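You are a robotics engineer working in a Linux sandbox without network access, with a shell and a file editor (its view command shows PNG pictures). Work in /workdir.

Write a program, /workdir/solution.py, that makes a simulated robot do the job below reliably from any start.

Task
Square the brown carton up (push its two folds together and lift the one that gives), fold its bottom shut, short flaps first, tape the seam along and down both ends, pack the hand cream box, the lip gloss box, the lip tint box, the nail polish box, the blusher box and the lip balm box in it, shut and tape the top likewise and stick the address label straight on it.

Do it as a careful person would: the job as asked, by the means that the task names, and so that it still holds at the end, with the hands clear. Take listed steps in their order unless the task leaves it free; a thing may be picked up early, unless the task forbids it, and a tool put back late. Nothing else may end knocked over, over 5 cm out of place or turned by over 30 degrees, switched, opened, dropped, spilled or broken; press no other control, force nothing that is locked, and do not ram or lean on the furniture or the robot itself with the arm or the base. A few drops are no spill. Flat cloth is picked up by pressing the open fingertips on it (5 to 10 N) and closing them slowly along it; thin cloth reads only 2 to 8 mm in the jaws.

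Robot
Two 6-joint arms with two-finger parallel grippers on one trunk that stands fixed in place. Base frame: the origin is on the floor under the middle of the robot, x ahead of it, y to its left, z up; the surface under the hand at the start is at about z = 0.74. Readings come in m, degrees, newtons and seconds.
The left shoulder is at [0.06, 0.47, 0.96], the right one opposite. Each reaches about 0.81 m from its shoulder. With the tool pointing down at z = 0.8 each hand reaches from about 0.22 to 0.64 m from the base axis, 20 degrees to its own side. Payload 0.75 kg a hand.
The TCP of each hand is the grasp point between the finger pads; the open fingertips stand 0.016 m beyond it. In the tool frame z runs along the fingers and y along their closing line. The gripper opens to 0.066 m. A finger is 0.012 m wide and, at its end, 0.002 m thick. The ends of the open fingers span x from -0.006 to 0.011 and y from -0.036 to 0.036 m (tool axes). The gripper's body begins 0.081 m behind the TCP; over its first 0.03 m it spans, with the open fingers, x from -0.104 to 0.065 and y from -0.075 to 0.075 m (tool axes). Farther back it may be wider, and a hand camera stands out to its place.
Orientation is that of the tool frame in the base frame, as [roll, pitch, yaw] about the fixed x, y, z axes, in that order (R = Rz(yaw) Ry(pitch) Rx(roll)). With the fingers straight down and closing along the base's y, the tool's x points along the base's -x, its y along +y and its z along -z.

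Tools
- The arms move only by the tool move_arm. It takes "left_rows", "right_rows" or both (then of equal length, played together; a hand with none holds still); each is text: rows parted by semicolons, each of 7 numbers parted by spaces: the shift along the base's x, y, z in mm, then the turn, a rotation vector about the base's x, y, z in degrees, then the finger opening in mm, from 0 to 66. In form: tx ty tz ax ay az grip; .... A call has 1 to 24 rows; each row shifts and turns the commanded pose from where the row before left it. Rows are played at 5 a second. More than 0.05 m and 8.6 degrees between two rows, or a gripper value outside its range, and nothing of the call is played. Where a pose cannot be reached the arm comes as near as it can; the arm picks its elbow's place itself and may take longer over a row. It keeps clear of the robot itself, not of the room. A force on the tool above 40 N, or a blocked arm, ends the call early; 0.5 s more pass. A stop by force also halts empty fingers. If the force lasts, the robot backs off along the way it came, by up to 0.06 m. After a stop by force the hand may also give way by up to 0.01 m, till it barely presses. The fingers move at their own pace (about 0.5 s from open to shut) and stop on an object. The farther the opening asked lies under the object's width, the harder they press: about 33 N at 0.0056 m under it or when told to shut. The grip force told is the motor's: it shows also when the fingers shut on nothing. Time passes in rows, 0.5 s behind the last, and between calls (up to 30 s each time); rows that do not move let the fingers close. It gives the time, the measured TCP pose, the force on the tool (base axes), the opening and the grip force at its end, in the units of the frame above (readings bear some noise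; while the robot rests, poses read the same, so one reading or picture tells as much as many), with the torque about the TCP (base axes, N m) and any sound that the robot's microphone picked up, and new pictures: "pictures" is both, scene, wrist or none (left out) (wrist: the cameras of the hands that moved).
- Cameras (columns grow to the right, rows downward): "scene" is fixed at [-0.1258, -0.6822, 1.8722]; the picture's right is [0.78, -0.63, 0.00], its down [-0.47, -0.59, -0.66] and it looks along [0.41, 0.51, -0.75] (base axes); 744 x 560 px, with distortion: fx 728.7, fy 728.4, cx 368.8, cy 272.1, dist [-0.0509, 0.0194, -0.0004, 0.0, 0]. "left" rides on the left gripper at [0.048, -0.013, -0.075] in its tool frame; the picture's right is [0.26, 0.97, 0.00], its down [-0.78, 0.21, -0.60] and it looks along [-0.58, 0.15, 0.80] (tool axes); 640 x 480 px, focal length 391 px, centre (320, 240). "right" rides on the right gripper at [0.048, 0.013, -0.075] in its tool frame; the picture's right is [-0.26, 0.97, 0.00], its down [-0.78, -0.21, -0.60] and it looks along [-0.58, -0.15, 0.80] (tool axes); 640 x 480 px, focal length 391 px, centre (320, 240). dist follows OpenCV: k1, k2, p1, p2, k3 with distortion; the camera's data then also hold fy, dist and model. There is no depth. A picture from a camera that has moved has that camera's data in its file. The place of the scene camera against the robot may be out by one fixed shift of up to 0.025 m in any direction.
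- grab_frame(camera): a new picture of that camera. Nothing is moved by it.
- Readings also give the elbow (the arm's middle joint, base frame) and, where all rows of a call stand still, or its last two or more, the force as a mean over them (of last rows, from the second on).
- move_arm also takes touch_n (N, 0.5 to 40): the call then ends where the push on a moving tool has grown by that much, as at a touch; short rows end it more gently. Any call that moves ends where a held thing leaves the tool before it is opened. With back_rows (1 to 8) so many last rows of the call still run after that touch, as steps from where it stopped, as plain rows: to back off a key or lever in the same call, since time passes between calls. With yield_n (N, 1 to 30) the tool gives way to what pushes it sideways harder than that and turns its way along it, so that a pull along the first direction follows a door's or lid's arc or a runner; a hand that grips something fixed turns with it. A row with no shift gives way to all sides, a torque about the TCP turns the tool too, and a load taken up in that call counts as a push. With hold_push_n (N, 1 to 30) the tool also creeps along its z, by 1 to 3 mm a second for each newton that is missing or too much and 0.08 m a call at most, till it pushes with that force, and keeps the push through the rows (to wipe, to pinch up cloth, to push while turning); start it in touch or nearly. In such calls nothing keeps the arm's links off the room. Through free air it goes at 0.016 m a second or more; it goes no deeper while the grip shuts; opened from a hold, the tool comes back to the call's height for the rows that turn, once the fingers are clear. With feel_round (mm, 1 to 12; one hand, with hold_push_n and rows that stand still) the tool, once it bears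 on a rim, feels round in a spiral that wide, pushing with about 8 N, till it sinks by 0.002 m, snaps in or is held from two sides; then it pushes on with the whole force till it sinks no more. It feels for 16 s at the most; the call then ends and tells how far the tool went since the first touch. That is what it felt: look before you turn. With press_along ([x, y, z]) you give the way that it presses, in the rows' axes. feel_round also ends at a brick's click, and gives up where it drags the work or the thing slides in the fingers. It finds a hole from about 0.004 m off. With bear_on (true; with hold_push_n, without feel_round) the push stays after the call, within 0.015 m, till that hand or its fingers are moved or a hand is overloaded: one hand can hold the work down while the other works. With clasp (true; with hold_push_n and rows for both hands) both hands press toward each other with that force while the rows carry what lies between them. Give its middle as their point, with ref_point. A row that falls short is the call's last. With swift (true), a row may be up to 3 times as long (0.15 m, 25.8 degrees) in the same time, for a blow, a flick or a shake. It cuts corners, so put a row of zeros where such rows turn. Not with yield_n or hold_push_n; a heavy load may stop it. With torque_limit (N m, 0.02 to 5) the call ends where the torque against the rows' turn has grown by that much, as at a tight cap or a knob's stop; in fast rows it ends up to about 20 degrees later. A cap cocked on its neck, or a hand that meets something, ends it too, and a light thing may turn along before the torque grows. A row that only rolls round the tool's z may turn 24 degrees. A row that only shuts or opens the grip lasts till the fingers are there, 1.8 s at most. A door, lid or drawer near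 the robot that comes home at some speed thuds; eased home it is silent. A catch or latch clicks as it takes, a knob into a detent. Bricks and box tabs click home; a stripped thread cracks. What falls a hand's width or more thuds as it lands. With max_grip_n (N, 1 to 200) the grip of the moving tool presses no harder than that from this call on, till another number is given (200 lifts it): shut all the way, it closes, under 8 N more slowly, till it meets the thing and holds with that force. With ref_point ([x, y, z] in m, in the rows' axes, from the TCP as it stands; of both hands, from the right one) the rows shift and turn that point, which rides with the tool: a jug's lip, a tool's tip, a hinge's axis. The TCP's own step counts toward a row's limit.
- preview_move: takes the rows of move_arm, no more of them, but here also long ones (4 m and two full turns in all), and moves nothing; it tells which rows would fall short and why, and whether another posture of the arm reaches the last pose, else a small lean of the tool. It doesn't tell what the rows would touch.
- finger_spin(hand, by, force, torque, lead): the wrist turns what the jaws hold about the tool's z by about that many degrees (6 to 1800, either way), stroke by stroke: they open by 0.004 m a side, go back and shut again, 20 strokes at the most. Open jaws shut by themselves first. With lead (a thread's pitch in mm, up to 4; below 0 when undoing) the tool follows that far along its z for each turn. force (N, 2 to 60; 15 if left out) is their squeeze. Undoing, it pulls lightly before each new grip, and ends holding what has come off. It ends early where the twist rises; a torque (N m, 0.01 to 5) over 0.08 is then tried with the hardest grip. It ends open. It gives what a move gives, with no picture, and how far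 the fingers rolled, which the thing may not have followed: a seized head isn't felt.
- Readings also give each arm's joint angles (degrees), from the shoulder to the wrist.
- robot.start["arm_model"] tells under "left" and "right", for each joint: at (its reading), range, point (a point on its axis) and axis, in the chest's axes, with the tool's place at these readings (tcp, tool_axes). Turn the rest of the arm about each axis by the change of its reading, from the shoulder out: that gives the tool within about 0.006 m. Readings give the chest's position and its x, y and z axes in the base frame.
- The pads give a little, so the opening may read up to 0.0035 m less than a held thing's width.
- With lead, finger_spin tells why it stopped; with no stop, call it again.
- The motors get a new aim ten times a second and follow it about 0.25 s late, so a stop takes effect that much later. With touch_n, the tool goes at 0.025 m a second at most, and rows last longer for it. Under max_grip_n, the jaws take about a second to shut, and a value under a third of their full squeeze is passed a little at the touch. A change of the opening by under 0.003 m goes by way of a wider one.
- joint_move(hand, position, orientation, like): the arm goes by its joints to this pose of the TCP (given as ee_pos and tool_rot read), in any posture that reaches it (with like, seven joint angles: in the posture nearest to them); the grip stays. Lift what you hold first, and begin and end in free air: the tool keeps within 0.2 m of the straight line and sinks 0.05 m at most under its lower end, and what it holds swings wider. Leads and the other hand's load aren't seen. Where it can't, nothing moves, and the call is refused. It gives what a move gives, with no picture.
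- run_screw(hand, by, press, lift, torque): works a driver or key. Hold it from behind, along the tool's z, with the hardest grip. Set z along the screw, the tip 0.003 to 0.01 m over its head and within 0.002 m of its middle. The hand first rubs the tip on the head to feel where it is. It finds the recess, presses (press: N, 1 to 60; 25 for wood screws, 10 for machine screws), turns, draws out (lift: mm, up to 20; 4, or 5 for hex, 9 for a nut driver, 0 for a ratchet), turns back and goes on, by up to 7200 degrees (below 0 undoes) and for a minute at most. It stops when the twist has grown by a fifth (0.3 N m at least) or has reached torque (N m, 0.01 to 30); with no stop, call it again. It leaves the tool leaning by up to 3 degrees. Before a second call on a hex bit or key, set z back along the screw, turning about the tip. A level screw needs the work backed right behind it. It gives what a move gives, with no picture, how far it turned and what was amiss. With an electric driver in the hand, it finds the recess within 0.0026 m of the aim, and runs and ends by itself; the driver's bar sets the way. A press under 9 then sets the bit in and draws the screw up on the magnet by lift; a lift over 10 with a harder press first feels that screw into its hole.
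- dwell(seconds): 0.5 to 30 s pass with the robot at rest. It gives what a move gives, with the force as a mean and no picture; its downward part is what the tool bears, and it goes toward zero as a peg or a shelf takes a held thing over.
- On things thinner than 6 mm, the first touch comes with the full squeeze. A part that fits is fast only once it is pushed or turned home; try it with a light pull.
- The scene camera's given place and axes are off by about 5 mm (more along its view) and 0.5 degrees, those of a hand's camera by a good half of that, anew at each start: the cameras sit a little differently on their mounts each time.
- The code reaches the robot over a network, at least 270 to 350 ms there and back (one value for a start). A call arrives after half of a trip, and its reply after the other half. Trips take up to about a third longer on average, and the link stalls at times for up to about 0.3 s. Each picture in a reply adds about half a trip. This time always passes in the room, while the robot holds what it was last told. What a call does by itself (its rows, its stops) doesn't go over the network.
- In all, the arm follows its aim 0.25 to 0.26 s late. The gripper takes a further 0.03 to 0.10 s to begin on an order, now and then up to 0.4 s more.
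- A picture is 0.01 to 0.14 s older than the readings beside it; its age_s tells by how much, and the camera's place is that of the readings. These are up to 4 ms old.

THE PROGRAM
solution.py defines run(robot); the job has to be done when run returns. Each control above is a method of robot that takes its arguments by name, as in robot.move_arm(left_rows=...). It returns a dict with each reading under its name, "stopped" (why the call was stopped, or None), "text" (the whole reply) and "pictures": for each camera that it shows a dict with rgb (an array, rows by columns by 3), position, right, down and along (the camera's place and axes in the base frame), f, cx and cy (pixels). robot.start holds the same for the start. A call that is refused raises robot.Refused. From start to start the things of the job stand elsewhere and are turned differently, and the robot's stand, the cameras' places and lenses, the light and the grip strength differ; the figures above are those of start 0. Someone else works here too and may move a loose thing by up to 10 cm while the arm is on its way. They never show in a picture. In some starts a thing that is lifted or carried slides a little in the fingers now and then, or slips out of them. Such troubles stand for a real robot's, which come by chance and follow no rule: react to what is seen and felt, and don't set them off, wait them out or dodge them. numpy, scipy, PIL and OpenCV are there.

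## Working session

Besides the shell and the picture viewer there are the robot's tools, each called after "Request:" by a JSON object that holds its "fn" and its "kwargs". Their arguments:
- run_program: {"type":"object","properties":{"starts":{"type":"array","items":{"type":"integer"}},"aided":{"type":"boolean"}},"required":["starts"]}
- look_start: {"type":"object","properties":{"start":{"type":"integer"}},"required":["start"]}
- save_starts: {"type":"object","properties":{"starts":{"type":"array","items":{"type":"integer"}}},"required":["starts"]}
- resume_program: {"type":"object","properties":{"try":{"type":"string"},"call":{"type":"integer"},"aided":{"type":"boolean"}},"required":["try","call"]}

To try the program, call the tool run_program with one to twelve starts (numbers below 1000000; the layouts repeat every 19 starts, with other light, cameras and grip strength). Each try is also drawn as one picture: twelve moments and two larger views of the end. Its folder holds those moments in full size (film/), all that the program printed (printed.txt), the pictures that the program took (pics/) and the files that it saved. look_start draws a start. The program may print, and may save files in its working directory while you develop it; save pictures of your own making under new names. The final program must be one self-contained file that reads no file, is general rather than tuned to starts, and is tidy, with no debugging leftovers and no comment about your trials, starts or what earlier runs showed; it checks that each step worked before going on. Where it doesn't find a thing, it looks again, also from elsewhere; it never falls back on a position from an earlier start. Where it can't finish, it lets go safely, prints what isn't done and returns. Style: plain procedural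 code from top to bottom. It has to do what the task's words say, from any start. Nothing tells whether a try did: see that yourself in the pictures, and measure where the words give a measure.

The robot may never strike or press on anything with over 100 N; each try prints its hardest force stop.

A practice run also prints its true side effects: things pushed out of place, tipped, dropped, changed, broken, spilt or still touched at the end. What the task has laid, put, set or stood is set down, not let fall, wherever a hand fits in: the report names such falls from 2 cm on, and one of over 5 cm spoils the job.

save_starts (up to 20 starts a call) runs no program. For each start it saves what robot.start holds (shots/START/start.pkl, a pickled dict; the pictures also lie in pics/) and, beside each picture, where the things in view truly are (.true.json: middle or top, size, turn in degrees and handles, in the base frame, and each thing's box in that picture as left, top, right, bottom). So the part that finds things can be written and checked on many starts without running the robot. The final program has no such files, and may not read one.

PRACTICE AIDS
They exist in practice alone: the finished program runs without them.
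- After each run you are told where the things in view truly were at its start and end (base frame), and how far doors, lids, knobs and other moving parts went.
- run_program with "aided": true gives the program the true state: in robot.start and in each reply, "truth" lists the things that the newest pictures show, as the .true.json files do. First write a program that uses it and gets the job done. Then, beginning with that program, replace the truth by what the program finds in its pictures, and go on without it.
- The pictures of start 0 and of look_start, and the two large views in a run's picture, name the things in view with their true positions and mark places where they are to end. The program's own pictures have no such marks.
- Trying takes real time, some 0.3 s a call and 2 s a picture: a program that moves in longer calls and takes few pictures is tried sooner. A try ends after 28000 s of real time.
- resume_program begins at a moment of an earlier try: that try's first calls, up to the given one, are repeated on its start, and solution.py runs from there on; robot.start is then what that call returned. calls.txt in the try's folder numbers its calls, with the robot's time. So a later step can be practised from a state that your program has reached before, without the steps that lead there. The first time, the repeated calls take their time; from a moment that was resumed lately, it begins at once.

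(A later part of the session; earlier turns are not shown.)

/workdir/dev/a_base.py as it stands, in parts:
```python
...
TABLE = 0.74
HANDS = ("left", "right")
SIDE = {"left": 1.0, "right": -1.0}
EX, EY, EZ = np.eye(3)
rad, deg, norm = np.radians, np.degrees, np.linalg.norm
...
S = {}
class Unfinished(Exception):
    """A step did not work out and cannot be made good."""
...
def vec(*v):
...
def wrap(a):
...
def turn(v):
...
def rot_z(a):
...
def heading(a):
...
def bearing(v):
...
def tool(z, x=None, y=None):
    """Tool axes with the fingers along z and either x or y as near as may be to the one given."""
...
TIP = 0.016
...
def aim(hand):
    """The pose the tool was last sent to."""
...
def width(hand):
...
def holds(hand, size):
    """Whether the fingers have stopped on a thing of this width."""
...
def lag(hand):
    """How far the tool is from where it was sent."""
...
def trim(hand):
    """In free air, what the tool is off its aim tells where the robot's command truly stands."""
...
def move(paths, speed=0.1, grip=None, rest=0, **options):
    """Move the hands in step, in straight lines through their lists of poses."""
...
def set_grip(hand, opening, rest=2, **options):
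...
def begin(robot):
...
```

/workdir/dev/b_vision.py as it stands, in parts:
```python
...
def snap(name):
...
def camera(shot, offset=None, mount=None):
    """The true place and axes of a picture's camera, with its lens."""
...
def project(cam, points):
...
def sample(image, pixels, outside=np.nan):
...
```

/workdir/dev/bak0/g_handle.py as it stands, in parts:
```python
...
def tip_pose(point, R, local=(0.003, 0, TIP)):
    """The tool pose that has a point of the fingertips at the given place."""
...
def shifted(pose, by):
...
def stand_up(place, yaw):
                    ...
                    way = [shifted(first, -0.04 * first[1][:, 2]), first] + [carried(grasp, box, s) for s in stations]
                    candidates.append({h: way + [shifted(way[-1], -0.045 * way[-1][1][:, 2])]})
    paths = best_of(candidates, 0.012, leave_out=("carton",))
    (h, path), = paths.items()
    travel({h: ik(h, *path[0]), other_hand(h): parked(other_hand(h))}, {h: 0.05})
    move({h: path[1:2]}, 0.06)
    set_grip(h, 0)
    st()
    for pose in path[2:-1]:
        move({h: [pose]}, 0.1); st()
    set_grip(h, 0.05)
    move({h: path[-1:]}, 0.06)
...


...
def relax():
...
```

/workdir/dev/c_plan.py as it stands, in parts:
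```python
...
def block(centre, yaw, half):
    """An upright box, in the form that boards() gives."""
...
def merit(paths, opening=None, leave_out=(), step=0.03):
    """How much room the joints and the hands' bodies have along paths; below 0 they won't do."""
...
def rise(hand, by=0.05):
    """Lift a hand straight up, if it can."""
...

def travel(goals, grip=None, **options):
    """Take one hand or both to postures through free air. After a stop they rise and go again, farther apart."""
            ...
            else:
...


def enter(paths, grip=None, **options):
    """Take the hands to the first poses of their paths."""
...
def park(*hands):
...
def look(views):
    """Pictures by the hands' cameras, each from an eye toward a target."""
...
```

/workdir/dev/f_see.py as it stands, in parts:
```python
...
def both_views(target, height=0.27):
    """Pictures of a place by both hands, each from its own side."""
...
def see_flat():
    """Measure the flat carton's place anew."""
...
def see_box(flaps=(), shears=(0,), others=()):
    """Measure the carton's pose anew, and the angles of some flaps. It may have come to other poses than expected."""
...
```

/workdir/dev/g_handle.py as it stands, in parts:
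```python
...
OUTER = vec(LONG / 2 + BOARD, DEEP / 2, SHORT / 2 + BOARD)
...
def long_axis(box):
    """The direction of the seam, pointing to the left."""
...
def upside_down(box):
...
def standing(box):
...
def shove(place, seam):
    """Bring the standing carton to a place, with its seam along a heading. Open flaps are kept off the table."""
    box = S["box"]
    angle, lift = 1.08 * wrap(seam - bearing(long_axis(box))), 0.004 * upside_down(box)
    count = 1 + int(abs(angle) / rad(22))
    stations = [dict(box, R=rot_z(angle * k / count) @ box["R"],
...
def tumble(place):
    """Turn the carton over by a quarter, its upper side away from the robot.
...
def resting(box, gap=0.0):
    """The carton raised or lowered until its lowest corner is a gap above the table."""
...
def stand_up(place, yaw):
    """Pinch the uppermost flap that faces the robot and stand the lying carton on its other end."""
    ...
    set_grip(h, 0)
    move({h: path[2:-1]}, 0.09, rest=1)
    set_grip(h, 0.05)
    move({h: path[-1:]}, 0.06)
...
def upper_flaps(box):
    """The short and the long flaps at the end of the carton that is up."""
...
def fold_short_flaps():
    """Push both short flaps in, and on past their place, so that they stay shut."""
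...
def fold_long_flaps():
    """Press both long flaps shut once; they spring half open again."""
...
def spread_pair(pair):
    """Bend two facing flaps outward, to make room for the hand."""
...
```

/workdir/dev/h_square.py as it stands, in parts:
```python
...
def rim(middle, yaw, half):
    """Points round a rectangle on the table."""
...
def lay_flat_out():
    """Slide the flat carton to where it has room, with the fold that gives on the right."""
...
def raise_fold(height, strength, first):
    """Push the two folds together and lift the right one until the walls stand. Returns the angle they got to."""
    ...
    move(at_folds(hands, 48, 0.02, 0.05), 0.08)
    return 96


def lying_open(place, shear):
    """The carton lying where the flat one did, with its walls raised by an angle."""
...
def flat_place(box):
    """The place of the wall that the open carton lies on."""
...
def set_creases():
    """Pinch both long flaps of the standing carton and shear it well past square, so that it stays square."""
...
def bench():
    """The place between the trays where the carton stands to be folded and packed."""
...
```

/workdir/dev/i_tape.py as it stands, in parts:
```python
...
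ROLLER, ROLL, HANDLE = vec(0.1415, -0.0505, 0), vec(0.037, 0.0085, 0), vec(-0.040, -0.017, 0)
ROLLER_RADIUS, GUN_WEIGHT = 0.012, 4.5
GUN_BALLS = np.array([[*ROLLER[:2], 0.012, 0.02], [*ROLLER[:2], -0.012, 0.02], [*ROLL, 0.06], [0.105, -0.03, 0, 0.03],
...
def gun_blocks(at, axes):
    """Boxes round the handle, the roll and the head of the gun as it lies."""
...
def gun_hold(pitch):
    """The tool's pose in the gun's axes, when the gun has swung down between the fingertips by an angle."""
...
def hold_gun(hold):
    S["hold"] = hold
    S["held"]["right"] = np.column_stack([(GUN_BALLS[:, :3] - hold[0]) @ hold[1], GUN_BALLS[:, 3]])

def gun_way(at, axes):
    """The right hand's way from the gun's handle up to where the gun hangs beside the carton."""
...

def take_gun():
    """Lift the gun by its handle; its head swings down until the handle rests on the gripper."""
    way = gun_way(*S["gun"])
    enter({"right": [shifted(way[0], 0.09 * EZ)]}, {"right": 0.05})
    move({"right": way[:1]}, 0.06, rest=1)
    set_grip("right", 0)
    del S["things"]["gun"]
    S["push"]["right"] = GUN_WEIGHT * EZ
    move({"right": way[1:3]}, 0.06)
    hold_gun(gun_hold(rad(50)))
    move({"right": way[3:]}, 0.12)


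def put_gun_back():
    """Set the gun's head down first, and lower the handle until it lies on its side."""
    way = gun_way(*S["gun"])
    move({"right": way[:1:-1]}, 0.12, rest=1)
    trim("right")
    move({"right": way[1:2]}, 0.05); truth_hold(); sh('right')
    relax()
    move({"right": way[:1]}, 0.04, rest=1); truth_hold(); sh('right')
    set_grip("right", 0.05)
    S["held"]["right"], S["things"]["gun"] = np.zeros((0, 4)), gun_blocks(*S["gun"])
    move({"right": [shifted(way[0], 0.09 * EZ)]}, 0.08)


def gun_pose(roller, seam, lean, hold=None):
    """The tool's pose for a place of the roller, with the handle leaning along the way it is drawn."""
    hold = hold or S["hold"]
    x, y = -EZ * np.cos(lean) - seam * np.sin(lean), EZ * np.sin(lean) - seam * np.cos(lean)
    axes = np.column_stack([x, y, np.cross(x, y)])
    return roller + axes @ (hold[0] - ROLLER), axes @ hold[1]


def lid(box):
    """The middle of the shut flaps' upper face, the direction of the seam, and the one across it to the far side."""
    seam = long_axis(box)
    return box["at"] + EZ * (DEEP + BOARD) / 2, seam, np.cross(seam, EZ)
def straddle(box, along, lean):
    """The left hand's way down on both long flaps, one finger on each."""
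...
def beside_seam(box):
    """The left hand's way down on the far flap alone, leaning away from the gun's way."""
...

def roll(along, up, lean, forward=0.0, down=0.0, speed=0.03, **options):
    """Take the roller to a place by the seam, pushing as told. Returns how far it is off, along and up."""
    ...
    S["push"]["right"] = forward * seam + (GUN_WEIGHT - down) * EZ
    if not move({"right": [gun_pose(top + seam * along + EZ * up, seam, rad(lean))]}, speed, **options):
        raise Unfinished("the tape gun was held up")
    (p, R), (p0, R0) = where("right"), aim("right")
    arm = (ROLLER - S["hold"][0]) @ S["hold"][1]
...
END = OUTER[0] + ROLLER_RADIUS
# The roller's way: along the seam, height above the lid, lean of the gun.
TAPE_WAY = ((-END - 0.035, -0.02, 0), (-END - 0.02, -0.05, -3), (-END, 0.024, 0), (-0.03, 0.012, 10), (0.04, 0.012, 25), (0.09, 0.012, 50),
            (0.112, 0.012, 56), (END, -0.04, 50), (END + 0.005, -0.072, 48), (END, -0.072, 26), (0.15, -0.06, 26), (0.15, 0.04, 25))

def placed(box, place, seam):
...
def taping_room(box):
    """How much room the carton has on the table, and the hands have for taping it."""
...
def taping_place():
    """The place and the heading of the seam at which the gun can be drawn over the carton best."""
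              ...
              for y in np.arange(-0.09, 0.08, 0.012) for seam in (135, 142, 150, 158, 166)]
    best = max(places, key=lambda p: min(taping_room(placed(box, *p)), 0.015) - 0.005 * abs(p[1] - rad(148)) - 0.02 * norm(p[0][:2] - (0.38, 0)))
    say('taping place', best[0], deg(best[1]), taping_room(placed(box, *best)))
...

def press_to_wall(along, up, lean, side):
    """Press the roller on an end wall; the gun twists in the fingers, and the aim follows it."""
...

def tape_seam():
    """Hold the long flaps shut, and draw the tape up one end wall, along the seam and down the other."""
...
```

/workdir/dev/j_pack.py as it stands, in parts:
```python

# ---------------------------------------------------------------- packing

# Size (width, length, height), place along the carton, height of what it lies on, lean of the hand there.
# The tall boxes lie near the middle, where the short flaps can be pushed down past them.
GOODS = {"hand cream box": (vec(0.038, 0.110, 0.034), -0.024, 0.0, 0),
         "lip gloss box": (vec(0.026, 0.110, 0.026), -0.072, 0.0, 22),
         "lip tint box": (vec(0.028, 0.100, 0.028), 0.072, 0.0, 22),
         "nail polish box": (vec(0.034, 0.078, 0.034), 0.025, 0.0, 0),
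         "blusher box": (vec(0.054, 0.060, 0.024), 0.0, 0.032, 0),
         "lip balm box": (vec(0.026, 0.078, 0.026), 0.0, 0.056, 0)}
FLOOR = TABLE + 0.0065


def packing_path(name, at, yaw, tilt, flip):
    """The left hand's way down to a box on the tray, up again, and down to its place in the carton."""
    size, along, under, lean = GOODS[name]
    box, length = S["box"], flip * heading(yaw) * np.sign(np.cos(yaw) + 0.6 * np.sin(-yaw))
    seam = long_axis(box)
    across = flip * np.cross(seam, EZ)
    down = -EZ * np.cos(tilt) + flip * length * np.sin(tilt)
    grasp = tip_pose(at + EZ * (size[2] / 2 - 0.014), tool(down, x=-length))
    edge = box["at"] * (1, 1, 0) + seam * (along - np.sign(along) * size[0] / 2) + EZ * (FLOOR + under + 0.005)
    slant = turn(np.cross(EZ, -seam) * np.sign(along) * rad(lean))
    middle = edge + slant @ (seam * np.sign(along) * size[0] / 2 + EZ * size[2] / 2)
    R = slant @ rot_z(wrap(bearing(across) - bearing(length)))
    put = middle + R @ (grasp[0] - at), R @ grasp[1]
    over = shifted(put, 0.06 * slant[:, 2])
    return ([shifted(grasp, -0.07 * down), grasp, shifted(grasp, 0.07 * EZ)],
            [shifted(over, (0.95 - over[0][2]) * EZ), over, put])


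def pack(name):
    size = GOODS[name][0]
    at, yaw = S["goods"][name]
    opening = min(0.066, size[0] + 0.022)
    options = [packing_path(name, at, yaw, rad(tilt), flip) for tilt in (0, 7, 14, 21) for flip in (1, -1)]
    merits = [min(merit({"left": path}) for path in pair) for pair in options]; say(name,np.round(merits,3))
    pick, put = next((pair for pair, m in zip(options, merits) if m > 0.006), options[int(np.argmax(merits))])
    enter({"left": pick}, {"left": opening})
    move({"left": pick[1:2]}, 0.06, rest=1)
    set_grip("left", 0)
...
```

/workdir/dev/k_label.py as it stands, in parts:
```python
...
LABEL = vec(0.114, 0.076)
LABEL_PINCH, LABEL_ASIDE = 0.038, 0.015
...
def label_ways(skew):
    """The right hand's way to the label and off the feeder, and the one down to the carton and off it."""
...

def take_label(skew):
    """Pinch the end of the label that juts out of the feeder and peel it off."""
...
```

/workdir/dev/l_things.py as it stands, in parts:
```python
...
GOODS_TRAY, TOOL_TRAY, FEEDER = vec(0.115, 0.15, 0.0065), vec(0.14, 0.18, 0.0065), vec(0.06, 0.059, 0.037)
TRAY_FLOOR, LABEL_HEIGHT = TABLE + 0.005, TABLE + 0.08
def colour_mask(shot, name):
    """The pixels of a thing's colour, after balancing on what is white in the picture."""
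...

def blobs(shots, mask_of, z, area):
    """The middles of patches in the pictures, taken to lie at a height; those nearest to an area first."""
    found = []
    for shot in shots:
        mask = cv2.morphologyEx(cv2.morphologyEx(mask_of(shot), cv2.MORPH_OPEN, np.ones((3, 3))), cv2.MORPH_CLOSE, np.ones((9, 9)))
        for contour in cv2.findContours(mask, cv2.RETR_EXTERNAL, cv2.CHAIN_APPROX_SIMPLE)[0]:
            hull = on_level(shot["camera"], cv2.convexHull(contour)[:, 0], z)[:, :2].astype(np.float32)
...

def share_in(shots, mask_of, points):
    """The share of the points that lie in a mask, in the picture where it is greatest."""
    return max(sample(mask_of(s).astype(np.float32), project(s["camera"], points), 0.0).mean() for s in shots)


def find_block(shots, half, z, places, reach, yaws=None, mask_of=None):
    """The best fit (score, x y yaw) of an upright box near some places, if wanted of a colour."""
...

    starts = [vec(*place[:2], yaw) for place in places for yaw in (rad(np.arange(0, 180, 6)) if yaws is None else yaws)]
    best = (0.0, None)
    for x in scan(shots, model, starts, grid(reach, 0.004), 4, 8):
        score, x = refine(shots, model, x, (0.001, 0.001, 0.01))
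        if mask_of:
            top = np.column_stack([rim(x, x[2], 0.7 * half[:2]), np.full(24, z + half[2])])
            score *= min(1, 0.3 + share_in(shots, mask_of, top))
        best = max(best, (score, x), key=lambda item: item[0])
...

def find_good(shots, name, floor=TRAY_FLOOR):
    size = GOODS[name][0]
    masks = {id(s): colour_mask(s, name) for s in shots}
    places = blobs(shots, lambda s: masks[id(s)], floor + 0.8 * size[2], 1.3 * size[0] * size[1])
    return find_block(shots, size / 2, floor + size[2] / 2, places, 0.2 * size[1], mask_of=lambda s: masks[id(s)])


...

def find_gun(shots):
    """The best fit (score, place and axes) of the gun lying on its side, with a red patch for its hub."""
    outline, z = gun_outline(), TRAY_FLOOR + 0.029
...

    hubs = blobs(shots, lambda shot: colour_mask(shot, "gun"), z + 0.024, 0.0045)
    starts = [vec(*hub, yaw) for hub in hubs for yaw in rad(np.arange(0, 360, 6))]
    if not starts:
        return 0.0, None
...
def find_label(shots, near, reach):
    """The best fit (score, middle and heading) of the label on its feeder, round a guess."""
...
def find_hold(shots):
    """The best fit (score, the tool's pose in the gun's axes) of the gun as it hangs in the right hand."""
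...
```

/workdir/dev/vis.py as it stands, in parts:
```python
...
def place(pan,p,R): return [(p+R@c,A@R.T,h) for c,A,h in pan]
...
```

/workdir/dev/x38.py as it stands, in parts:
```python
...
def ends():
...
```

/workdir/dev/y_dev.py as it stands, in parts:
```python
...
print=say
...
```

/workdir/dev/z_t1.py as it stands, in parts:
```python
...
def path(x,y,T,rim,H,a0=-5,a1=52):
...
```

```bash
cd /workdir/dev; python3 - <<'EOF'
import re
s=open('g_handle.py').read()
s=s.replace('''    move({h: path[2:-1]}, 0.09, rest=1)
''','''    for pose in path[2:-1]:
        move({h: [pose]}, 0.1)
''')
open('g_handle.py','w').write(s)
s=open('h_square.py').read()
s=s.replace("    return 96\n","    return steps[-1][0]\n")
s+='''

def open_flat_carton():
    """Raise the walls until the carton lies there as a leaning tube."""
    first = 2
    for height, strength in ((0.0073, 15), (0.0065, 17), (0.0078, 18), (0.006, 19), (0.007, 19), (0.0082, 19), (0.0065, 19)):
        if first == 2:
            lay_flat_out()
        reached = raise_fold(height, strength, first)
        if max(reached - 44, first) > 6:
            S["box"] = lying_open(S["flat"], rad(max(reached - 36, first)))
            see_box(shears=(-40, -32, -24, -16, -8, 0, 8))
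            if S["box"]["shear"] > rad(34):
                return
            S["flat"], first = flat_place(S["box"]), deg(S.pop("box")["shear"])
        if first < 6:
            first = 2
            see_flat()
    raise Unfinished("the fold does not give")


def stand_on_bench():
    """Stand the lying carton on its far end."""
    for _ in range(3):
        lying = S["box"]
        stand_up(bench(), rad(90))
        open_end = range(4, 8) if S["box"]["R"][2, 1] > 0 else range(4)
        see_box(open_end, (-6, 0, 6) if lying["shear"] < rad(80) else (0,), [lying])
        if standing(S["box"]):
            return
    raise Unfinished("the carton does not stand")


def square_carton():
    open_flat_carton()
    stand_on_bench()
    for _ in range(3):
        set_creases()
        see_box(range(4), (-30, -20, -12, -6, 0, 6))
        if S["box"]["shear"] > rad(86):
            return
    if S["box"]["shear"] < rad(80):
        raise Unfinished("the carton does not stay square")
'''
open('h_square.py','w').write(s)

# ---------------- tape
s=open('i_tape.py').read()
a=s.index('def take_gun'); b=s.index('def gun_pose')
s=s[:a]+'''def take_gun():
    """Lift the gun by its handle; its head swings down until the handle rests on the gripper."""
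    for _ in range(4):
        see_gun()
        enter({"right": [shifted(gun_way(*S["gun"])[0], 0.09 * EZ)]}, {"right": 0.066}, pictures="wrist")
        score, gun = find_gun([snap("right")], S["gun"])
        if score < 0.3 or norm(gun[0] - S["gun"][0]) > 0.012:
            continue
        way = gun_way(*S["gun"])
        move({"right": way[:1]}, 0.06, {"right": 0.05}, rest=1)
        set_grip("right", 0)
        if holds("right", HANDLE_WIDTH):
            del S["things"]["gun"]
            S["push"]["right"] = GUN_WEIGHT * EZ
            move({"right": way[1:3]}, 0.06)
            if holds("right", HANDLE_WIDTH):
                hold_gun(gun_hold(rad(42)))
                move({"right": way[3:]}, 0.12)
            if holds("right", HANDLE_WIDTH):
                return
        let_go("right")
    raise Unfinished("the tape gun cannot be picked up")


def put_gun_back():
    """Set the gun's head down first, and lower the handle until it lies on its side."""
    way = gun_way(*S["gun"])
    move({"right": way[:1:-1]}, 0.12, rest=1)
    trim("right")
    move({"right": way[1:2]}, 0.05)
    relax()
    move({"right": way[:1]}, 0.04, rest=1)
    S["things"]["gun"] = gun_blocks(*S["gun"])
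    let_go("right", 0.05, 0.09)


'''+s[b:]
s=s.replace('ROLLER_RADIUS, GUN_WEIGHT = 0.012, 4.5','ROLLER_RADIUS, HANDLE_WIDTH, GUN_WEIGHT = 0.012, 0.023, 4.5')
s=s.replace('''    S["hold"] = hold
''','''    S["hold"], S["source"]["right"] = hold, "gun"
''')
s=re.sub(r" +say\(.*\n","",s)
s=s.replace('''def roll(along, up, lean, forward=0.0, down=0.0, speed=0.03, **options):''','''def roll(along, up, lean, forward=0.0, down=0.0, speed=0.03, rest=0):''')
s=s.replace('''    if not move({"right": [gun_pose(top + seam * along + EZ * up, seam, rad(lean))]}, speed, **options):
        raise Unfinished("the tape gun was held up")
''','''    move({"right": [gun_pose(top + seam * along + EZ * up, seam, rad(lean))]}, speed, rest=rest)
    if not holds("right", HANDLE_WIDTH) and width("right") < HANDLE_WIDTH:
        let_go("right")
        raise Unfinished("the tape gun has slipped out of the hand")
''')
a=s.index('    best = max(places'); b=s.index('def press_to_wall')
s=s[:a]+'''    return max(places, key=lambda p: min(taping_room(placed(box, *p)), 0.015)
               - 0.005 * abs(p[1] - rad(148)) - 0.02 * norm(p[0][:2] - (0.38, 0)))


'''+s[b:]
s=s[:s.index('def tape_seam')]+'''def see_hold():
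    """Measure how the gun hangs in the fingers, by the left hand's camera."""
    top, seam, _ = lid(S["box"])
    score, hold = find_hold([snap("left")])
    if score < 0.3:
        gun = top - 0.15 * seam + 0.1 * EZ
        score, hold = find_hold(look({"left": (gun + 0.3 * seam + 0.12 * EZ, gun)}))
    if score < 0.2:
        raise Unfinished("the tape gun is not to be seen in the hand")
    hold_gun(hold)


def tape_up_first_wall():
    """Press the tape's end on the wall, roll it up and bring the roller down on the lid. Returns its height there."""
    sag = -roll(-END - 0.02, -0.045, -3, rest=1)[1]
    along = press_to_wall(-END, -0.045 + sag, -3, -1)
    for up in (-0.025, -0.003):
        roll(along, up + sag, -3, 8)
    along = roll(-END, sag, -3, 2, rest=1)[0]
    roll(along - END, 0.024 + sag, 0)
    roll(along - 0.08, 0.024 + sag, 0)
    up = ROLLER_RADIUS + roll(along - 0.08, ROLLER_RADIUS, 0, 0, 10, rest=1)[1]
    roll(-0.03, up, 10, 0, 10)
    return up


def tape_down_last_wall():
    """Roll the tape round the rim and down the wall, and tip the gun until its blade cuts it."""
    S["heard"] = ""
    roll(END, -0.002, 56, 0, 2)
    along = press_to_wall(END, -0.002, 56, 1)
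    roll(along, -0.02, 54, -8)
    sag = min(-roll(along, -0.034, 50, -8)[1], 0.008)
    roll(END + 0.005, -0.036, 50)
    lean = 50
    for off, lean_next in ((0.004, 48), (0.004, 40), (0.004, 33), (0.004, 26), (-0.004, 26), (-0.008, 20)):
        if "snap" not in S["heard"]:
            lean = lean_next
            roll(END + off, sag - 0.072, lean)
    roll(0.15, -0.06, lean, speed=0.06)
    roll(0.15, 0.04, 25, speed=0.08)


def draw_tape():
    """Hold the long flaps shut, and draw the tape up one end wall, along the seam and down the other."""
    box = S["box"]
    top, seam, far = lid(box)
    move({"right": [gun_pose(top - seam * 0.16 - far * 0.12 + 0.02 * EZ, seam, 0.1),
                    gun_pose(top - seam * 0.15 - 0.02 * EZ, seam, 0)]}, 0.12, rest=1)
    trim("right")
    way = straddle(box, 0.075, rad(35))
    enter({"left": way}, {"left": 0.066}, pictures="wrist")
    see_hold()
    if norm(aim("left")[0] - way[0][0]) > 0.01:
        enter({"left": way})
    for pose, force in zip(way[1:], (5, 14)):
        S["push"]["left"] = -force * EZ
        move({"left": [pose]}, 0.06)
    box["flaps"][upper_flaps(box)[1]] = np.pi / 2
    up = tape_up_first_wall()
    S["push"]["left"], way = np.zeros(3), beside_seam(box)
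    move({"left": [shifted(aim("left"), 0.03 * EZ + 0.02 * seam)]}, 0.08)
    move({"left": way[:2]}, 0.08, {"left": 0})
    S["push"]["left"] = -16 * EZ
    move({"left": way[2:]}, 0.04, rest=2)
    for along, _, lean in TAPE_WAY[4:7]:
        roll(along, up, lean, 0, 10)
    tape_down_last_wall()
    S["push"]["left"] = np.zeros(3)
    move({"left": [shifted(aim("left"), 0.06 * EZ - 0.04 * aim("left")[1][:, 2])]})
    park("left")
    move({"right": [gun_pose(top + seam * 0.12 - far * 0.03 + EZ * 0.05, seam, rad(15)),
                    gun_pose(top - seam * 0.05 - far * 0.12 + EZ * 0.05, seam, 0.1)]}, 0.12)


def taped_share(shot, middles, across):
    """The share of some places on one face of the carton at which it is much browner than at its sides."""
    warm = sample(shot["warm"], project(shot["camera"], middles[:, None] + np.outer((-0.055, -0.008, 0.008, 0.055), across)))
    clear = sample(S["fingers"][shot["name"]], project(shot["camera"], middles), 1.0) == 0
    bare = np.nanmedian(warm[:, [0, 3]]) if np.isfinite(warm[:, [0, 3]]).any() else 0.0
    return np.mean(warm[clear, 1:3].min(1) > bare + 0.12) if clear.any() else 1.0


def tape_shows():
    """Whether the tape is seen along the seam and down both ends."""
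    top, seam, far = lid(S["box"])
    shares = []
    for h in HANDS:
        end = SIDE[h] * seam
        shot, = look({h: (top + 0.24 * end + 0.09 * SIDE[h] * far + 0.12 * EZ, top + 0.08 * end - 0.02 * EZ)})
        shares += [taped_share(shot, top + np.outer(np.linspace(0, 0.095, 12), end), far),
                   taped_share(shot, top + OUTER[0] * end - np.outer(np.linspace(0.006, 0.028, 8), EZ), far)]
    return min(shares) > 0.6


def tape_seam():
    """Tape the upper seam, and once more if the first strip falls short."""
    box = S["box"]
    short, long = upper_flaps(box)
    for _ in range(2):
        park("left")
        take_gun()
        draw_tape()
        put_gun_back()
        see_box(long)
        if S["box"]["flaps"][long].min() > rad(75) and tape_shows():
            S["box"]["flaps"][short + long] = np.pi / 2
            return
        place_for_taping()
    raise Unfinished("the tape does not hold the seam")


def place_for_taping():
    """Shove the carton to where the gun can be drawn over it."""
    goal = taping_place()
    wanted = taping_room(placed(dict(S["box"], shear=np.pi / 2), *goal))
    for attempt in range(4):
        if taping_room(S["box"]) > min(wanted - 0.005 - 0.002 * attempt, 0.006):
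            return
        shove(*goal)
        see_box()


def shut_upper_end():
    """Fold the short flaps and then the long ones, each pair again if it springs back too far."""
    short, long = upper_flaps(S["box"])
    for least in (77, 75, 70):
        fold_short_flaps()
        see_box(short + long, (-3, 0, 3) if upside_down(S["box"]) else (0,))
        if S["box"]["flaps"][short].min() > rad(least):
            break
    else:
        raise Unfinished("the short flaps do not stay down")
    place_for_taping()
    for least in (36, 34, 28):
        fold_long_flaps()
        see_box(long)
        if S["box"]["flaps"][long].min() > rad(least):
            break
    else:
        raise Unfinished("the long flaps do not fold")
    if taping_room(S["box"]) < -0.008:
        place_for_taping()


def turn_over():
    """Turn the carton with the taped bottom onto its side, and then upright."""
    for _ in range(4):
        box, start = S["box"], bench() + 0.03 * EX
        if not upside_down(box):
            break
        if abs(long_axis(box)[0]) > 0.25 or norm((box["at"] - start)[:2]) > 0.03:
            shove(start, rad(90))
            see_box()
        else:
            tumble(bench())
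            over = resting(dict(S["box"], R=turn(EY * np.pi / 2) @ S["box"]["R"]))
            see_box(range(4, 8), others=[box, over])
    if upside_down(S["box"]):
        raise Unfinished("the carton does not turn over")
    if not standing(S["box"]):
        stand_on_bench()
'''
s=s.replace('(-END - 0.02, -0.05, -3), (-END, 0.024, 0), (-0.03, 0.012, 10), (0.04, 0.012, 25), (0.09, 0.012, 50),\n            (0.112, 0.012, 56), (END, -0.04, 50), (END + 0.005, -0.072, 48), (END, -0.072, 26), (0.15, -0.06, 26), (0.15, 0.04, 25))',
 '(-END - 0.02, -0.045, -3), (-END, 0.024, 0), (-0.03, 0.012, 10),\n            (0.04, 0.012, 25), (0.09, 0.012, 50), (0.112, 0.012, 56), (END, -0.04, 50), (END + 0.005, -0.072, 48),\n            (END, -0.072, 26), (0.15, -0.06, 26), (0.15, 0.04, 25))')
s=s.replace('''    box = S["box"]
    short, long = upper_flaps(box)
    for _ in range(2):''','''    short, long = upper_flaps(S["box"])
    for _ in range(2):''')
open('i_tape.py','w').write(s)

s=open('c_plan.py').read()
s=s.replace('''def travel(''','''def let_go(hand, opening=0.066, up=0.07):
    """Open the fingers and lift the empty hand."""
    S["push"][hand], S["held"][hand] = np.zeros(3), np.zeros((0, 4))
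    S["source"].pop(hand, None)
    set_grip(hand, opening)
    rise(hand, up)


def travel(''')
open('c_plan.py','w').write(s)

open('j_pack.py','w').write('''

# ---------------------------------------------------------------- packing

# Size (width, length, height), place along the carton, height of what it lies on, lean of the hand there.
# The tall boxes lie near the middle, where the short flaps can be pushed down past them.
GOODS = {"hand cream box": (vec(0.038, 0.110, 0.034), -0.023, 0.0, 0),
         "lip gloss box": (vec(0.026, 0.110, 0.026), -0.077, 0.0, 22),
         "lip tint box": (vec(0.028, 0.100, 0.028), 0.077, 0.0, 22),
         "nail polish box": (vec(0.034, 0.078, 0.034), 0.030, 0.0, 0),
         "blusher box": (vec(0.054, 0.060, 0.024), 0.002, 0.032, 0),
         "lip balm box": (vec(0.026, 0.078, 0.026), 0.002, 0.056, 0)}
FLOOR = TABLE + 0.0065


def packing_ways(name, tilt, flip):
    """The left hand's way down to a box on the tray and up again, and the one down to its place in the carton."""
    size, along, under, lean = GOODS[name]
    (at, yaw), box = S["goods"][name], S["box"]
    seam, side = long_axis(box), np.sign(along)
    down = -EZ * np.cos(tilt) + heading(yaw) * np.sin(tilt)
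    grasp = tip_pose(at + EZ * (size[2] / 2 - 0.013), tool(down, x=-flip * heading(yaw)))
    edge = box["at"] * (1, 1, 0) + seam * (along - side * size[0] / 2) + EZ * (FLOOR + under + 0.005)
    slant = turn(np.cross(seam, EZ) * side * rad(lean))
    middle = edge + slant @ (seam * side * size[0] / 2 + EZ * size[2] / 2)
    R = slant @ rot_z(bearing(seam) - np.pi / 2 - yaw)
    put = middle + R @ (grasp[0] - at), R @ grasp[1]
    over = shifted(put, 0.06 * slant[:, 2])
    return ([shifted(grasp, -0.07 * down), grasp, shifted(grasp, 0.07 * EZ)],
            [shifted(over, (0.95 - over[0][2]) * EZ), over, put])


def pick_up(name):
    """Lift a box off the tray. Returns the way to its place, or None if the box was not where it had been."""
    size = GOODS[name][0]
    attitudes = [(rad(tilt), flip) for tilt in (0, 7, 14, 21) for flip in (1, -1)]
    attitude = max(attitudes, key=lambda a: min(0.006, *(merit({"left": way}) for way in packing_ways(name, *a))))
    enter({"left": packing_ways(name, *attitude)[0]}, {"left": 0.066}, pictures="wrist")
    if not check_good(snap("left"), name):
        return None
    pick, put = packing_ways(name, *attitude)
    move({"left": [shifted(pick[1], 0.03 * EZ), pick[1]]}, 0.06, {"left": min(0.066, size[0] + 0.022)}, rest=1)
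    set_grip("left", 0)
    if not holds("left", size[0]):
        let_go("left", min(0.066, size[0] + 0.022))
        return None
    del S["things"][name]
    S["source"]["left"] = pick
    move({"left": pick[2:]}, 0.08)
    S["held"]["left"] = np.array([[x, 0, 0.018, 0.024] for x in (-0.035, 0, 0.035)])
    return put


def put_in(name, put):
    """Take the held box down to its place; where it comes down on a neighbour, try beside it. False if it was lost."""
    size, along = GOODS[name][:2]
    if holds("left", size[0]):
        enter({"left": put})
    if not holds("left", size[0]):
        let_go("left")
        return False
    move({"left": put[1:2]}, 0.08)
    for shift in (0, 0.007, -0.007):
        pose = shifted(put[2], shift * np.sign(along) * long_axis(S["box"]))
        move({"left": [shifted(pose, 0.04 * EZ)] * (shift != 0) + [pose]}, 0.04, rest=1)
        if lag("left")[2] < 0.011:
            break
    else:
        move({"left": [shifted(put[2], lag("left")[2] * EZ)]}, 0.04, rest=1)
    set_grip("left", min(0.066, size[0] + 0.008))
    S["held"]["left"] = np.zeros((0, 4))
    del S["source"]["left"]
    move({"left": put[1::-1]}, 0.08)
    return True


def pack(name):
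    for _ in range(5):
        put = pick_up(name)
        if put is not None and (put_in(name, put) or lies_in_carton(name)):
            return
        see_goods([name])
    raise Unfinished("the %s cannot be picked up" % name)


def pack_all():
    """Spread the top flaps, and put the six boxes in."""
    for attempt in range(2):
        if abs(long_axis(S["box"])[0]) > 0.2 or norm((S["box"]["at"] - bench())[:2]) > 0.025:
            shove(bench(), rad(90))
            see_box(range(4, 8))
    for attempt in range(3):
        pairs = [pair for pair in upper_flaps(S["box"]) if S["box"]["flaps"][pair].max() > rad(-45)]
        for pair in pairs:
            spread_pair(pair)
        if pairs:
            see_box(range(4, 8))
    park("right")
    for name in GOODS:
        pack(name)
    see_box(range(4, 8))
''')

s=open('k_label.py').read()
s=s[:s.index('def take_label')]+'''def take_label(take):
    """Pinch the end of the label that juts out of the feeder and peel it off."""
    enter({"right": take}, {"right": 0.03})
    move({"right": take[1:2]}, 0.05, rest=1)
    trim("right")
    move({"right": take[2:3]}, 0.04, rest=1)
    set_grip("right", 0)
    move({"right": take[3:]}, 0.04)
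    along = heading(S["label"][1])
    hang = along * np.cos(0.9) - EZ * np.sin(0.9)
    S["held"]["right"] = np.array([[*((hang * d + np.cross(EZ, along) * w) @ take[2][1] + TIP * EZ), 0.022]
                                   for d in (0.02, 0.075) for w in (-0.02, 0.02)])


def label_in_hand(shot):
    """Whether a picture shows white paper hanging from the right hand's fingertips."""
    (p, R), (_, seam, far) = aim("right"), lid(S["box"])
    points = np.array([p + TIP * R[:, 2] + d * (seam * np.cos(0.7) - EZ * np.sin(0.7)) + w * far
                       for d in np.linspace(0.02, 0.07, 8) for w in (-0.015, 0, 0.015, 0.025)])
    pixels = project(shot["camera"], points)
    white = (abs(sample(shot["warm"], pixels, 1.0)) < 0.22) & (sample(shot["light"], pixels, 0.0) > 4.4)
    return white.mean() > 0.3


def fetch_label():
    """Bring the label over the carton, with the left hand ready beside it. Returns the right hand's way down."""
    _, seam, far = lid(S["box"])
    for _ in range(3):
        park("left")
        see_label()
        skew = max(rad([-40, -47, -54, -60, -32, -24]),
                   key=lambda a: min(0.015, *(merit({"right": way}, leave_out=("carton",)) for way in label_ways(a))))
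        take, lay = label_ways(skew)
        take_label(take)
        enter({"right": lay})
        ready = shifted(straddle(S["box"], 0.09, rad(35))[0], -LABEL_ASIDE * far)
        enter({"left": [ready]}, {"left": 0.066}, pictures="wrist")
        if label_in_hand(snap("left")):
            return lay
        park("left")
        if not label_on_feeder():
            enter({"left": [ready]})
            return lay
        let_go("right")
    raise Unfinished("the label does not come off the feeder")


def stick_label():
    """Lay the label along the seam, far end first, and press it down from that end on."""
    top, seam, far = lid(S["box"])
    lay = fetch_label()
    press = [shifted(pose, -LABEL_ASIDE * far) for pose in straddle(S["box"], 0.04, rad(35))]
    move({"right": lay[1:4]}, 0.03, rest=1)
    move({"left": press[:2]}, 0.06, {"left": 0.05})
    S["push"]["left"] = -8 * EZ
    move({"left": press[2:]}, 0.04, rest=2)
    set_grip("right", 0.012)
    S["held"]["right"] = np.zeros((0, 4))
    move({"right": lay[4:]}, 0.03, rest=1)
    for along in (-0.028, -0.056, -0.085):
        relax()
        move({"left": [shifted(press[2], 0.015 * EZ + (along + 0.01) * seam)]}, 0.06)
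        S["push"]["left"] = -8 * EZ
        move({"left": [shifted(press[2], along * seam)]}, 0.04, rest=2)
    relax()
    move({"left": press[:1]}, 0.06)
    score, x = find_block(both_views(top), vec(*LABEL / 2, 0.0001), top[2] + 0.001, [top - LABEL_ASIDE * far], 0.03,
                          bearing(seam) + rad(np.arange(-20, 21, 4)))
    if score < 0.25 or abs(wrap(x[2] - bearing(seam))) > rad(10):
        raise Unfinished("the label does not lie straight on the carton")
'''
open('k_label.py','w').write(s)

s=open('l_things.py').read()
s=s.replace('''def find_gun(shots):
    """The best fit (score, place and axes) of the gun lying on its side, with a red patch for its hub."""''','''def find_gun(shots, near=None):
    """The best fit (score, place and axes) of the gun lying on its side, near a guess or with a red patch for its hub."""''')
s=s.replace('''    hubs = blobs(shots, lambda shot: colour_mask(shot, "gun"), z + 0.024, 0.0045)
    starts = [vec(*hub, yaw) for hub in hubs for yaw in rad(np.arange(0, 360, 6))]
''','''    if near is None:
        hubs = blobs(shots, lambda shot: colour_mask(shot, "gun"), z + 0.024, 0.0045)
        starts = [vec(*hub, yaw) for hub in hubs for yaw in rad(np.arange(0, 360, 6))]
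    else:
        starts = [vec(*(near[0] + near[1] @ ROLL)[:2], bearing(near[1][:, 0]) + a) for a in rad([-3, 0, 3])]
''')
s=s.replace('''def find_good(shots, name, floor=TRAY_FLOOR):
    size = GOODS[name][0]
    masks = {id(s): colour_mask(s, name) for s in shots}
    places = blobs(shots, lambda s: masks[id(s)], floor + 0.8 * size[2], 1.3 * size[0] * size[1])
    return find_block(shots, size / 2, floor + size[2] / 2, places, 0.2 * size[1], mask_of=lambda s: masks[id(s)])
''','''def find_good(shots, name):
    """The best fit of one of the goods among the patches of its colour, away from the gun's red handle."""
    size = GOODS[name][0]
    places = [p for p in blobs(shots, name, TRAY_FLOOR + 0.8 * size[2], 1.3 * size[0] * size[1])
              if norm(p - (S["gun"][0] + S["gun"][1] @ HANDLE)[:2]) > 0.13]
    return find_block(shots, size / 2, TRAY_FLOOR + size[2] / 2, places, 0.2 * size[1], colour=name)
''')
s=s.replace('def blobs(shots, mask_of, z, area):\n    """The middles of patches in the pictures','def blobs(shots, colour, z, area):\n    """The middles of patches of a colour in the pictures')
s=s.replace('''        mask = cv2.morphologyEx(cv2.morphologyEx(mask_of(shot), cv2.MORPH_OPEN, np.ones((3, 3))), cv2.MORPH_CLOSE, np.ones((9, 9)))
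''','''        mask = cv2.morphologyEx(colour_mask(shot, colour), cv2.MORPH_OPEN, np.ones((3, 3)))
        mask = cv2.morphologyEx(mask, cv2.MORPH_CLOSE, np.ones((9, 9)))
''')
s=s.replace('blobs(shots, lambda shot: colour_mask(shot, "gun"), z','blobs(shots, "gun", z')
s=s.replace('''def share_in(shots, mask_of, points):
    """The share of the points that lie in a mask, in the picture where it is greatest."""
    return max(sample(mask_of(s).astype(np.float32), project(s["camera"], points), 0.0).mean() for s in shots)
''','''def share_of(shots, colour, points):
    """The share of the points that show a colour, in the picture where it is greatest."""
    return max(sample(colour_mask(s, colour).astype(np.float32), project(s["camera"], points), 0.0).mean() for s in shots)
''')
s=s.replace('yaws=None, mask_of=None','yaws=None, colour=None').replace('        if mask_of:\n','        if colour:\n').replace('share_in(shots, mask_of, top)','share_of(shots, colour, top)')
s=s.replace('''    starts = [vec(*place[:2], yaw) for place in places for yaw in (rad(np.arange(0, 180, 6)) if yaws is None else yaws)]
''','''    yaws = rad(np.arange(0, 180, 6)) if yaws is None else yaws
    starts = [vec(*place[:2], yaw) for place in places for yaw in yaws]
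''')
s+='''

def view_down(hand, target):
    return look({hand: (target + vec(-0.1, 0.02 * SIDE[hand], 0.32), target)})


def sweep(hand):
    """Places to look at on a hand's side of the table."""
    return [vec(x, y * SIDE[hand], TABLE) for x, y in ((0.47, 0.32), (0.45, 0.48), (0.47, 0.17), (0.32, 0.35), (0.6, 0.33), (0.33, 0.1))]


def see_gun():
    """Look for the gun where it lay, and then all over its side of the table."""
    for target in ([S["gun"][0]] if "gun" in S else []) + sweep("right"):
        shots = view_down("right", target)
        score, gun = find_gun(shots)
        if score > 0.45:
            S["gun"], S["things"]["gun"] = gun, gun_blocks(*gun)
            return shots
    raise Unfinished("the tape gun is not to be seen")


def see_label():
    """Look for the label where it was, or beside the gun."""
    at, axes = S["gun"]
    near = S.get("label", (at - 0.14 * axes[:, 1], bearing(axes[:, 0])))
    for shift in ((0, 0), (0, -0.08), (-0.08, 0.04), (0.08, 0.04)):
        shots = view_down("right", near[0] + (*shift, 0))
        score, label = find_label(shots, near, 0.13)
        if score > 0.45:
            middle, yaw = S["label"] = label
            S["things"]["feeder"] = block(middle + 0.009 * heading(yaw) - 0.037 * EZ, yaw, (0.075, 0.06, 0.038))
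            return shots
    raise Unfinished("the label is not to be seen")


def label_on_feeder():
    """Whether the left camera, from across the table, still shows something white on the feeder."""
    middle, yaw = S["label"]
    shot, = look({"left": (vec(0.3, 0.05, 1.15), middle)})
    points = np.column_stack([rim(middle + 0.02 * heading(yaw), yaw, (0.025, 0.025)), np.full(24, middle[2])])
    return np.mean(sample(shot["light"], project(shot["camera"], points), 0.0) > 4.4) > 0.5


def note_good(name, x):
    """Keep a good's place, with its length pointing away from the left shoulder."""
    size, yaw = GOODS[name][0], x[2] + np.pi / 2
    at = vec(x[0], x[1], TRAY_FLOOR + size[2] / 2)
    before = S["goods"][name][1] if name in S["goods"] and abs(np.cos(yaw - S["goods"][name][1])) > 0.97 else -0.5
    S["goods"][name] = at, yaw + np.pi * (np.cos(yaw - before) < 0)
    S["things"][name] = block(at, x[2], size / 2)


def check_good(shot, name):
    """Measure a good's place anew from just above it. False if it is no longer there."""
    (at, yaw), size = S["goods"][name], GOODS[name][0]
    score, x = find_block([shot], size / 2, at[2], [at], 0.014, yaw - np.pi / 2 + rad([-8, -4, 0, 4, 8]), name)
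    if score > 0.3 and norm(x[:2] - at[:2]) < 0.018:
        note_good(name, x)
        return True
    return False


def see_goods(names):
    """Look for some of the goods; each next view is of where those that were found lie, or else of a new place."""
    known = [S["goods"][name][0] for name in names if name in S["goods"]]
    targets, shots, best = known[:1] + sweep("left"), [], {name: (0.0, None) for name in names}
    for k in range(len(targets) + 1):
        found = [x for score, x in best.values() if score > 0.4]
        if len(found) == len(names) and (known or k > 1):
            break
        shots += view_down("left", vec(*np.mean(found, 0)[:2], TABLE) if k == 1 and found else targets[max(k - 1, 0)])
        best = {name: max(best[name], find_good(shots[-1:], name), key=lambda fit: fit[0]) for name in names}
    for name, (score, x) in best.items():
        if score < 0.28:
            raise Unfinished("the %s is not to be seen" % name)
        note_good(name, x)
    return shots


def lies_in_carton(name):
    """Whether a patch of a good's colour is seen inside the carton."""
    at = S["box"]["at"]
    shots = look({"left": (at + vec(-0.03, 0.05, 0.27), at)})
    return any(norm(p - at[:2]) < 0.09 for p in blobs(shots, name, FLOOR + 0.04, 0.0015))


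def see_things():
    """Find the gun, the label, the goods and the trays that they lie on."""
    shots = see_gun() + see_label()
    at, axes = S["gun"]
    _, x = find_block(shots, TOOL_TRAY, TABLE + TOOL_TRAY[2], [at - 0.07 * axes[:, 1]], 0.1,
                      bearing(axes[:, 1]) + rad(np.arange(-20, 21, 5)))
    S["things"]["tool tray"] = block((x[0], x[1], TABLE + TOOL_TRAY[2]), x[2], TOOL_TRAY)
    park("right")
    shots = see_goods(list(GOODS))
    _, x = find_block(shots[:3], GOODS_TRAY, TABLE + GOODS_TRAY[2], [np.median([at for at, _ in S["goods"].values()], 0)], 0.06)
    S["things"]["goods tray"] = block((x[0], x[1], TABLE + GOODS_TRAY[2]), x[2], GOODS_TRAY)
'''
open('l_things.py','w').write(s)

open('m_job.py','w').write('''

# ---------------------------------------------------------------- the job

def put_down_what_is_held():
    """Take the gun, or a box that is on its way, back to where it came from."""
    S["push"]["left"] = np.zeros(3)
    if "left" in S["source"]:
        way = S["source"]["left"]
        enter({"left": way[2:]})
        move({"left": way[1:2]}, 0.05, rest=1)
    let_go("left")
    if "right" in S["source"]:
        park("left")
        rise("right", 0.12)
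        put_gun_back()
    let_go("right")


STEPS = (("find the carton", survey), ("find the goods, the gun and the label", see_things),
         ("square the carton", square_carton), ("fold the bottom", shut_upper_end), ("tape the bottom", tape_seam),
         ("turn the carton over", turn_over), ("pack the goods", pack_all), ("fold the top", shut_upper_end),
         ("tape the top", tape_seam), ("stick the label on", stick_label))


def run(robot):
    begin(robot)
    for k, (_, step) in enumerate(STEPS):
        try:
            step()
        except (Unfinished, robot.Refused) as trouble:
            print("Stopped: %s. Not done: %s." % (trouble, "; ".join(words for words, _ in STEPS[k:])))
            try:
                put_down_what_is_held()
            except (Unfinished, robot.Refused) as trouble:
                print("The hands could not be emptied: %s." % trouble)
            break
    try:
        park(*HANDS)
    except (Unfinished, robot.Refused) as trouble:
        print("The hands are not parked: %s." % trouble)
''')
EOF
grep -h "^roll" ../runs/055_start6/out.txt | head -40 | cut -c1-90; grep -h " w 0.0[12]" ../runs/053_start6/out.txt | tail -3
```

```text
roll -0.135 -0.050 -3 #329 miss [-0.6  0.  -5.6] w 0.0218
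roll -0.115 -0.044 -3 #330 miss [-0.9  0.6 -6.8] w 0.0218
roll -0.116 -0.044 -3 #331 miss [ 6.5  0.5 -7.3] w 0.0217
roll -0.109 -0.044 -3 #332 miss [ 3.1  1.1 -7.2] w 0.022
roll -0.106 -0.019 -3 #333 miss [  2.1  -3.5 -10.7] w 0.0225
roll -0.106 0.003 -3 #334 miss [  2.1  -2.6 -11.3] w 0.0225
roll -0.115 0.006 -3 #335 miss [ 4.8 -0.1 -3.7] w 0.0219
roll -0.110 0.030 0 #336 miss [ 0.4 -1.5 -7.9] w 0.0213
roll -0.075 0.030 0 #337 miss [ 0.2  1.6 -4.3] w 0.0213
roll -0.075 0.012 0 #339 miss [0.1 1.8 1.8] w 0.0213
roll -0.030 0.014 10 #340 miss [-3.9 -2.1  0.7] w 0.0213
roll 0.040 0.014 25 #344 miss [-12.4  -0.5   0.5] w 0.0213
roll 0.090 0.014 50 #345 miss [-7.1 -5.7 -2. ] w 0.0213
roll 0.112 0.014 56 #346 miss [-2.5 -4.4 -4.7] w 0.0213
roll 0.115 -0.002 56 #347 miss [ 4.4  0.1 -1.4] w 0.0213
roll 0.115 -0.002 56 #348 miss [ 1.3  0.8 -3. ] w 0.0213
roll 0.116 -0.002 56 #349 miss [-10.5   5.8  -3.4] w 0.0226
roll 0.106 -0.002 56 #350 miss [ -7.8   3.9 -13.5] w 0.0236
roll 0.098 -0.020 54 #351 miss [-0.3  2.8 -7.3] w 0.0236
roll 0.098 -0.034 50 #352 miss [ 0.4  3.9 -7.2] w 0.0236
roll 0.120 -0.036 50 #353 miss [1.4 0.6 1.1] w 0.0228
roll 0.150 -0.060 26 #354 miss [ 0.5 -1.1 -7.1] w 0.0219
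roll 0.150 0.040 25 #355 miss [ 0.3 -0.8 -8. ] w 0.0217
roll 0.150 0.040 25 #150 miss [ 1.3 -0.8 -9.8] w 0.0221
 #156 r t 439.8 p [ 0.378 -0.219  0.836] err [0.6 2.4 1.7] [ 0.5 -0.5  0.1] F [-0.7, 0.7, 3.8] [-0.23, -0.04, -0.18] w 0.0219
 #157 r t 442.4 p [ 0.366 -0.222  0.775] err [-0.7  0.6  0.4] [-0.  -0.1  0.1] F [-1.8, -1.5, 12.5] [0.02, 0.41, 0.0] w 0.0217
```

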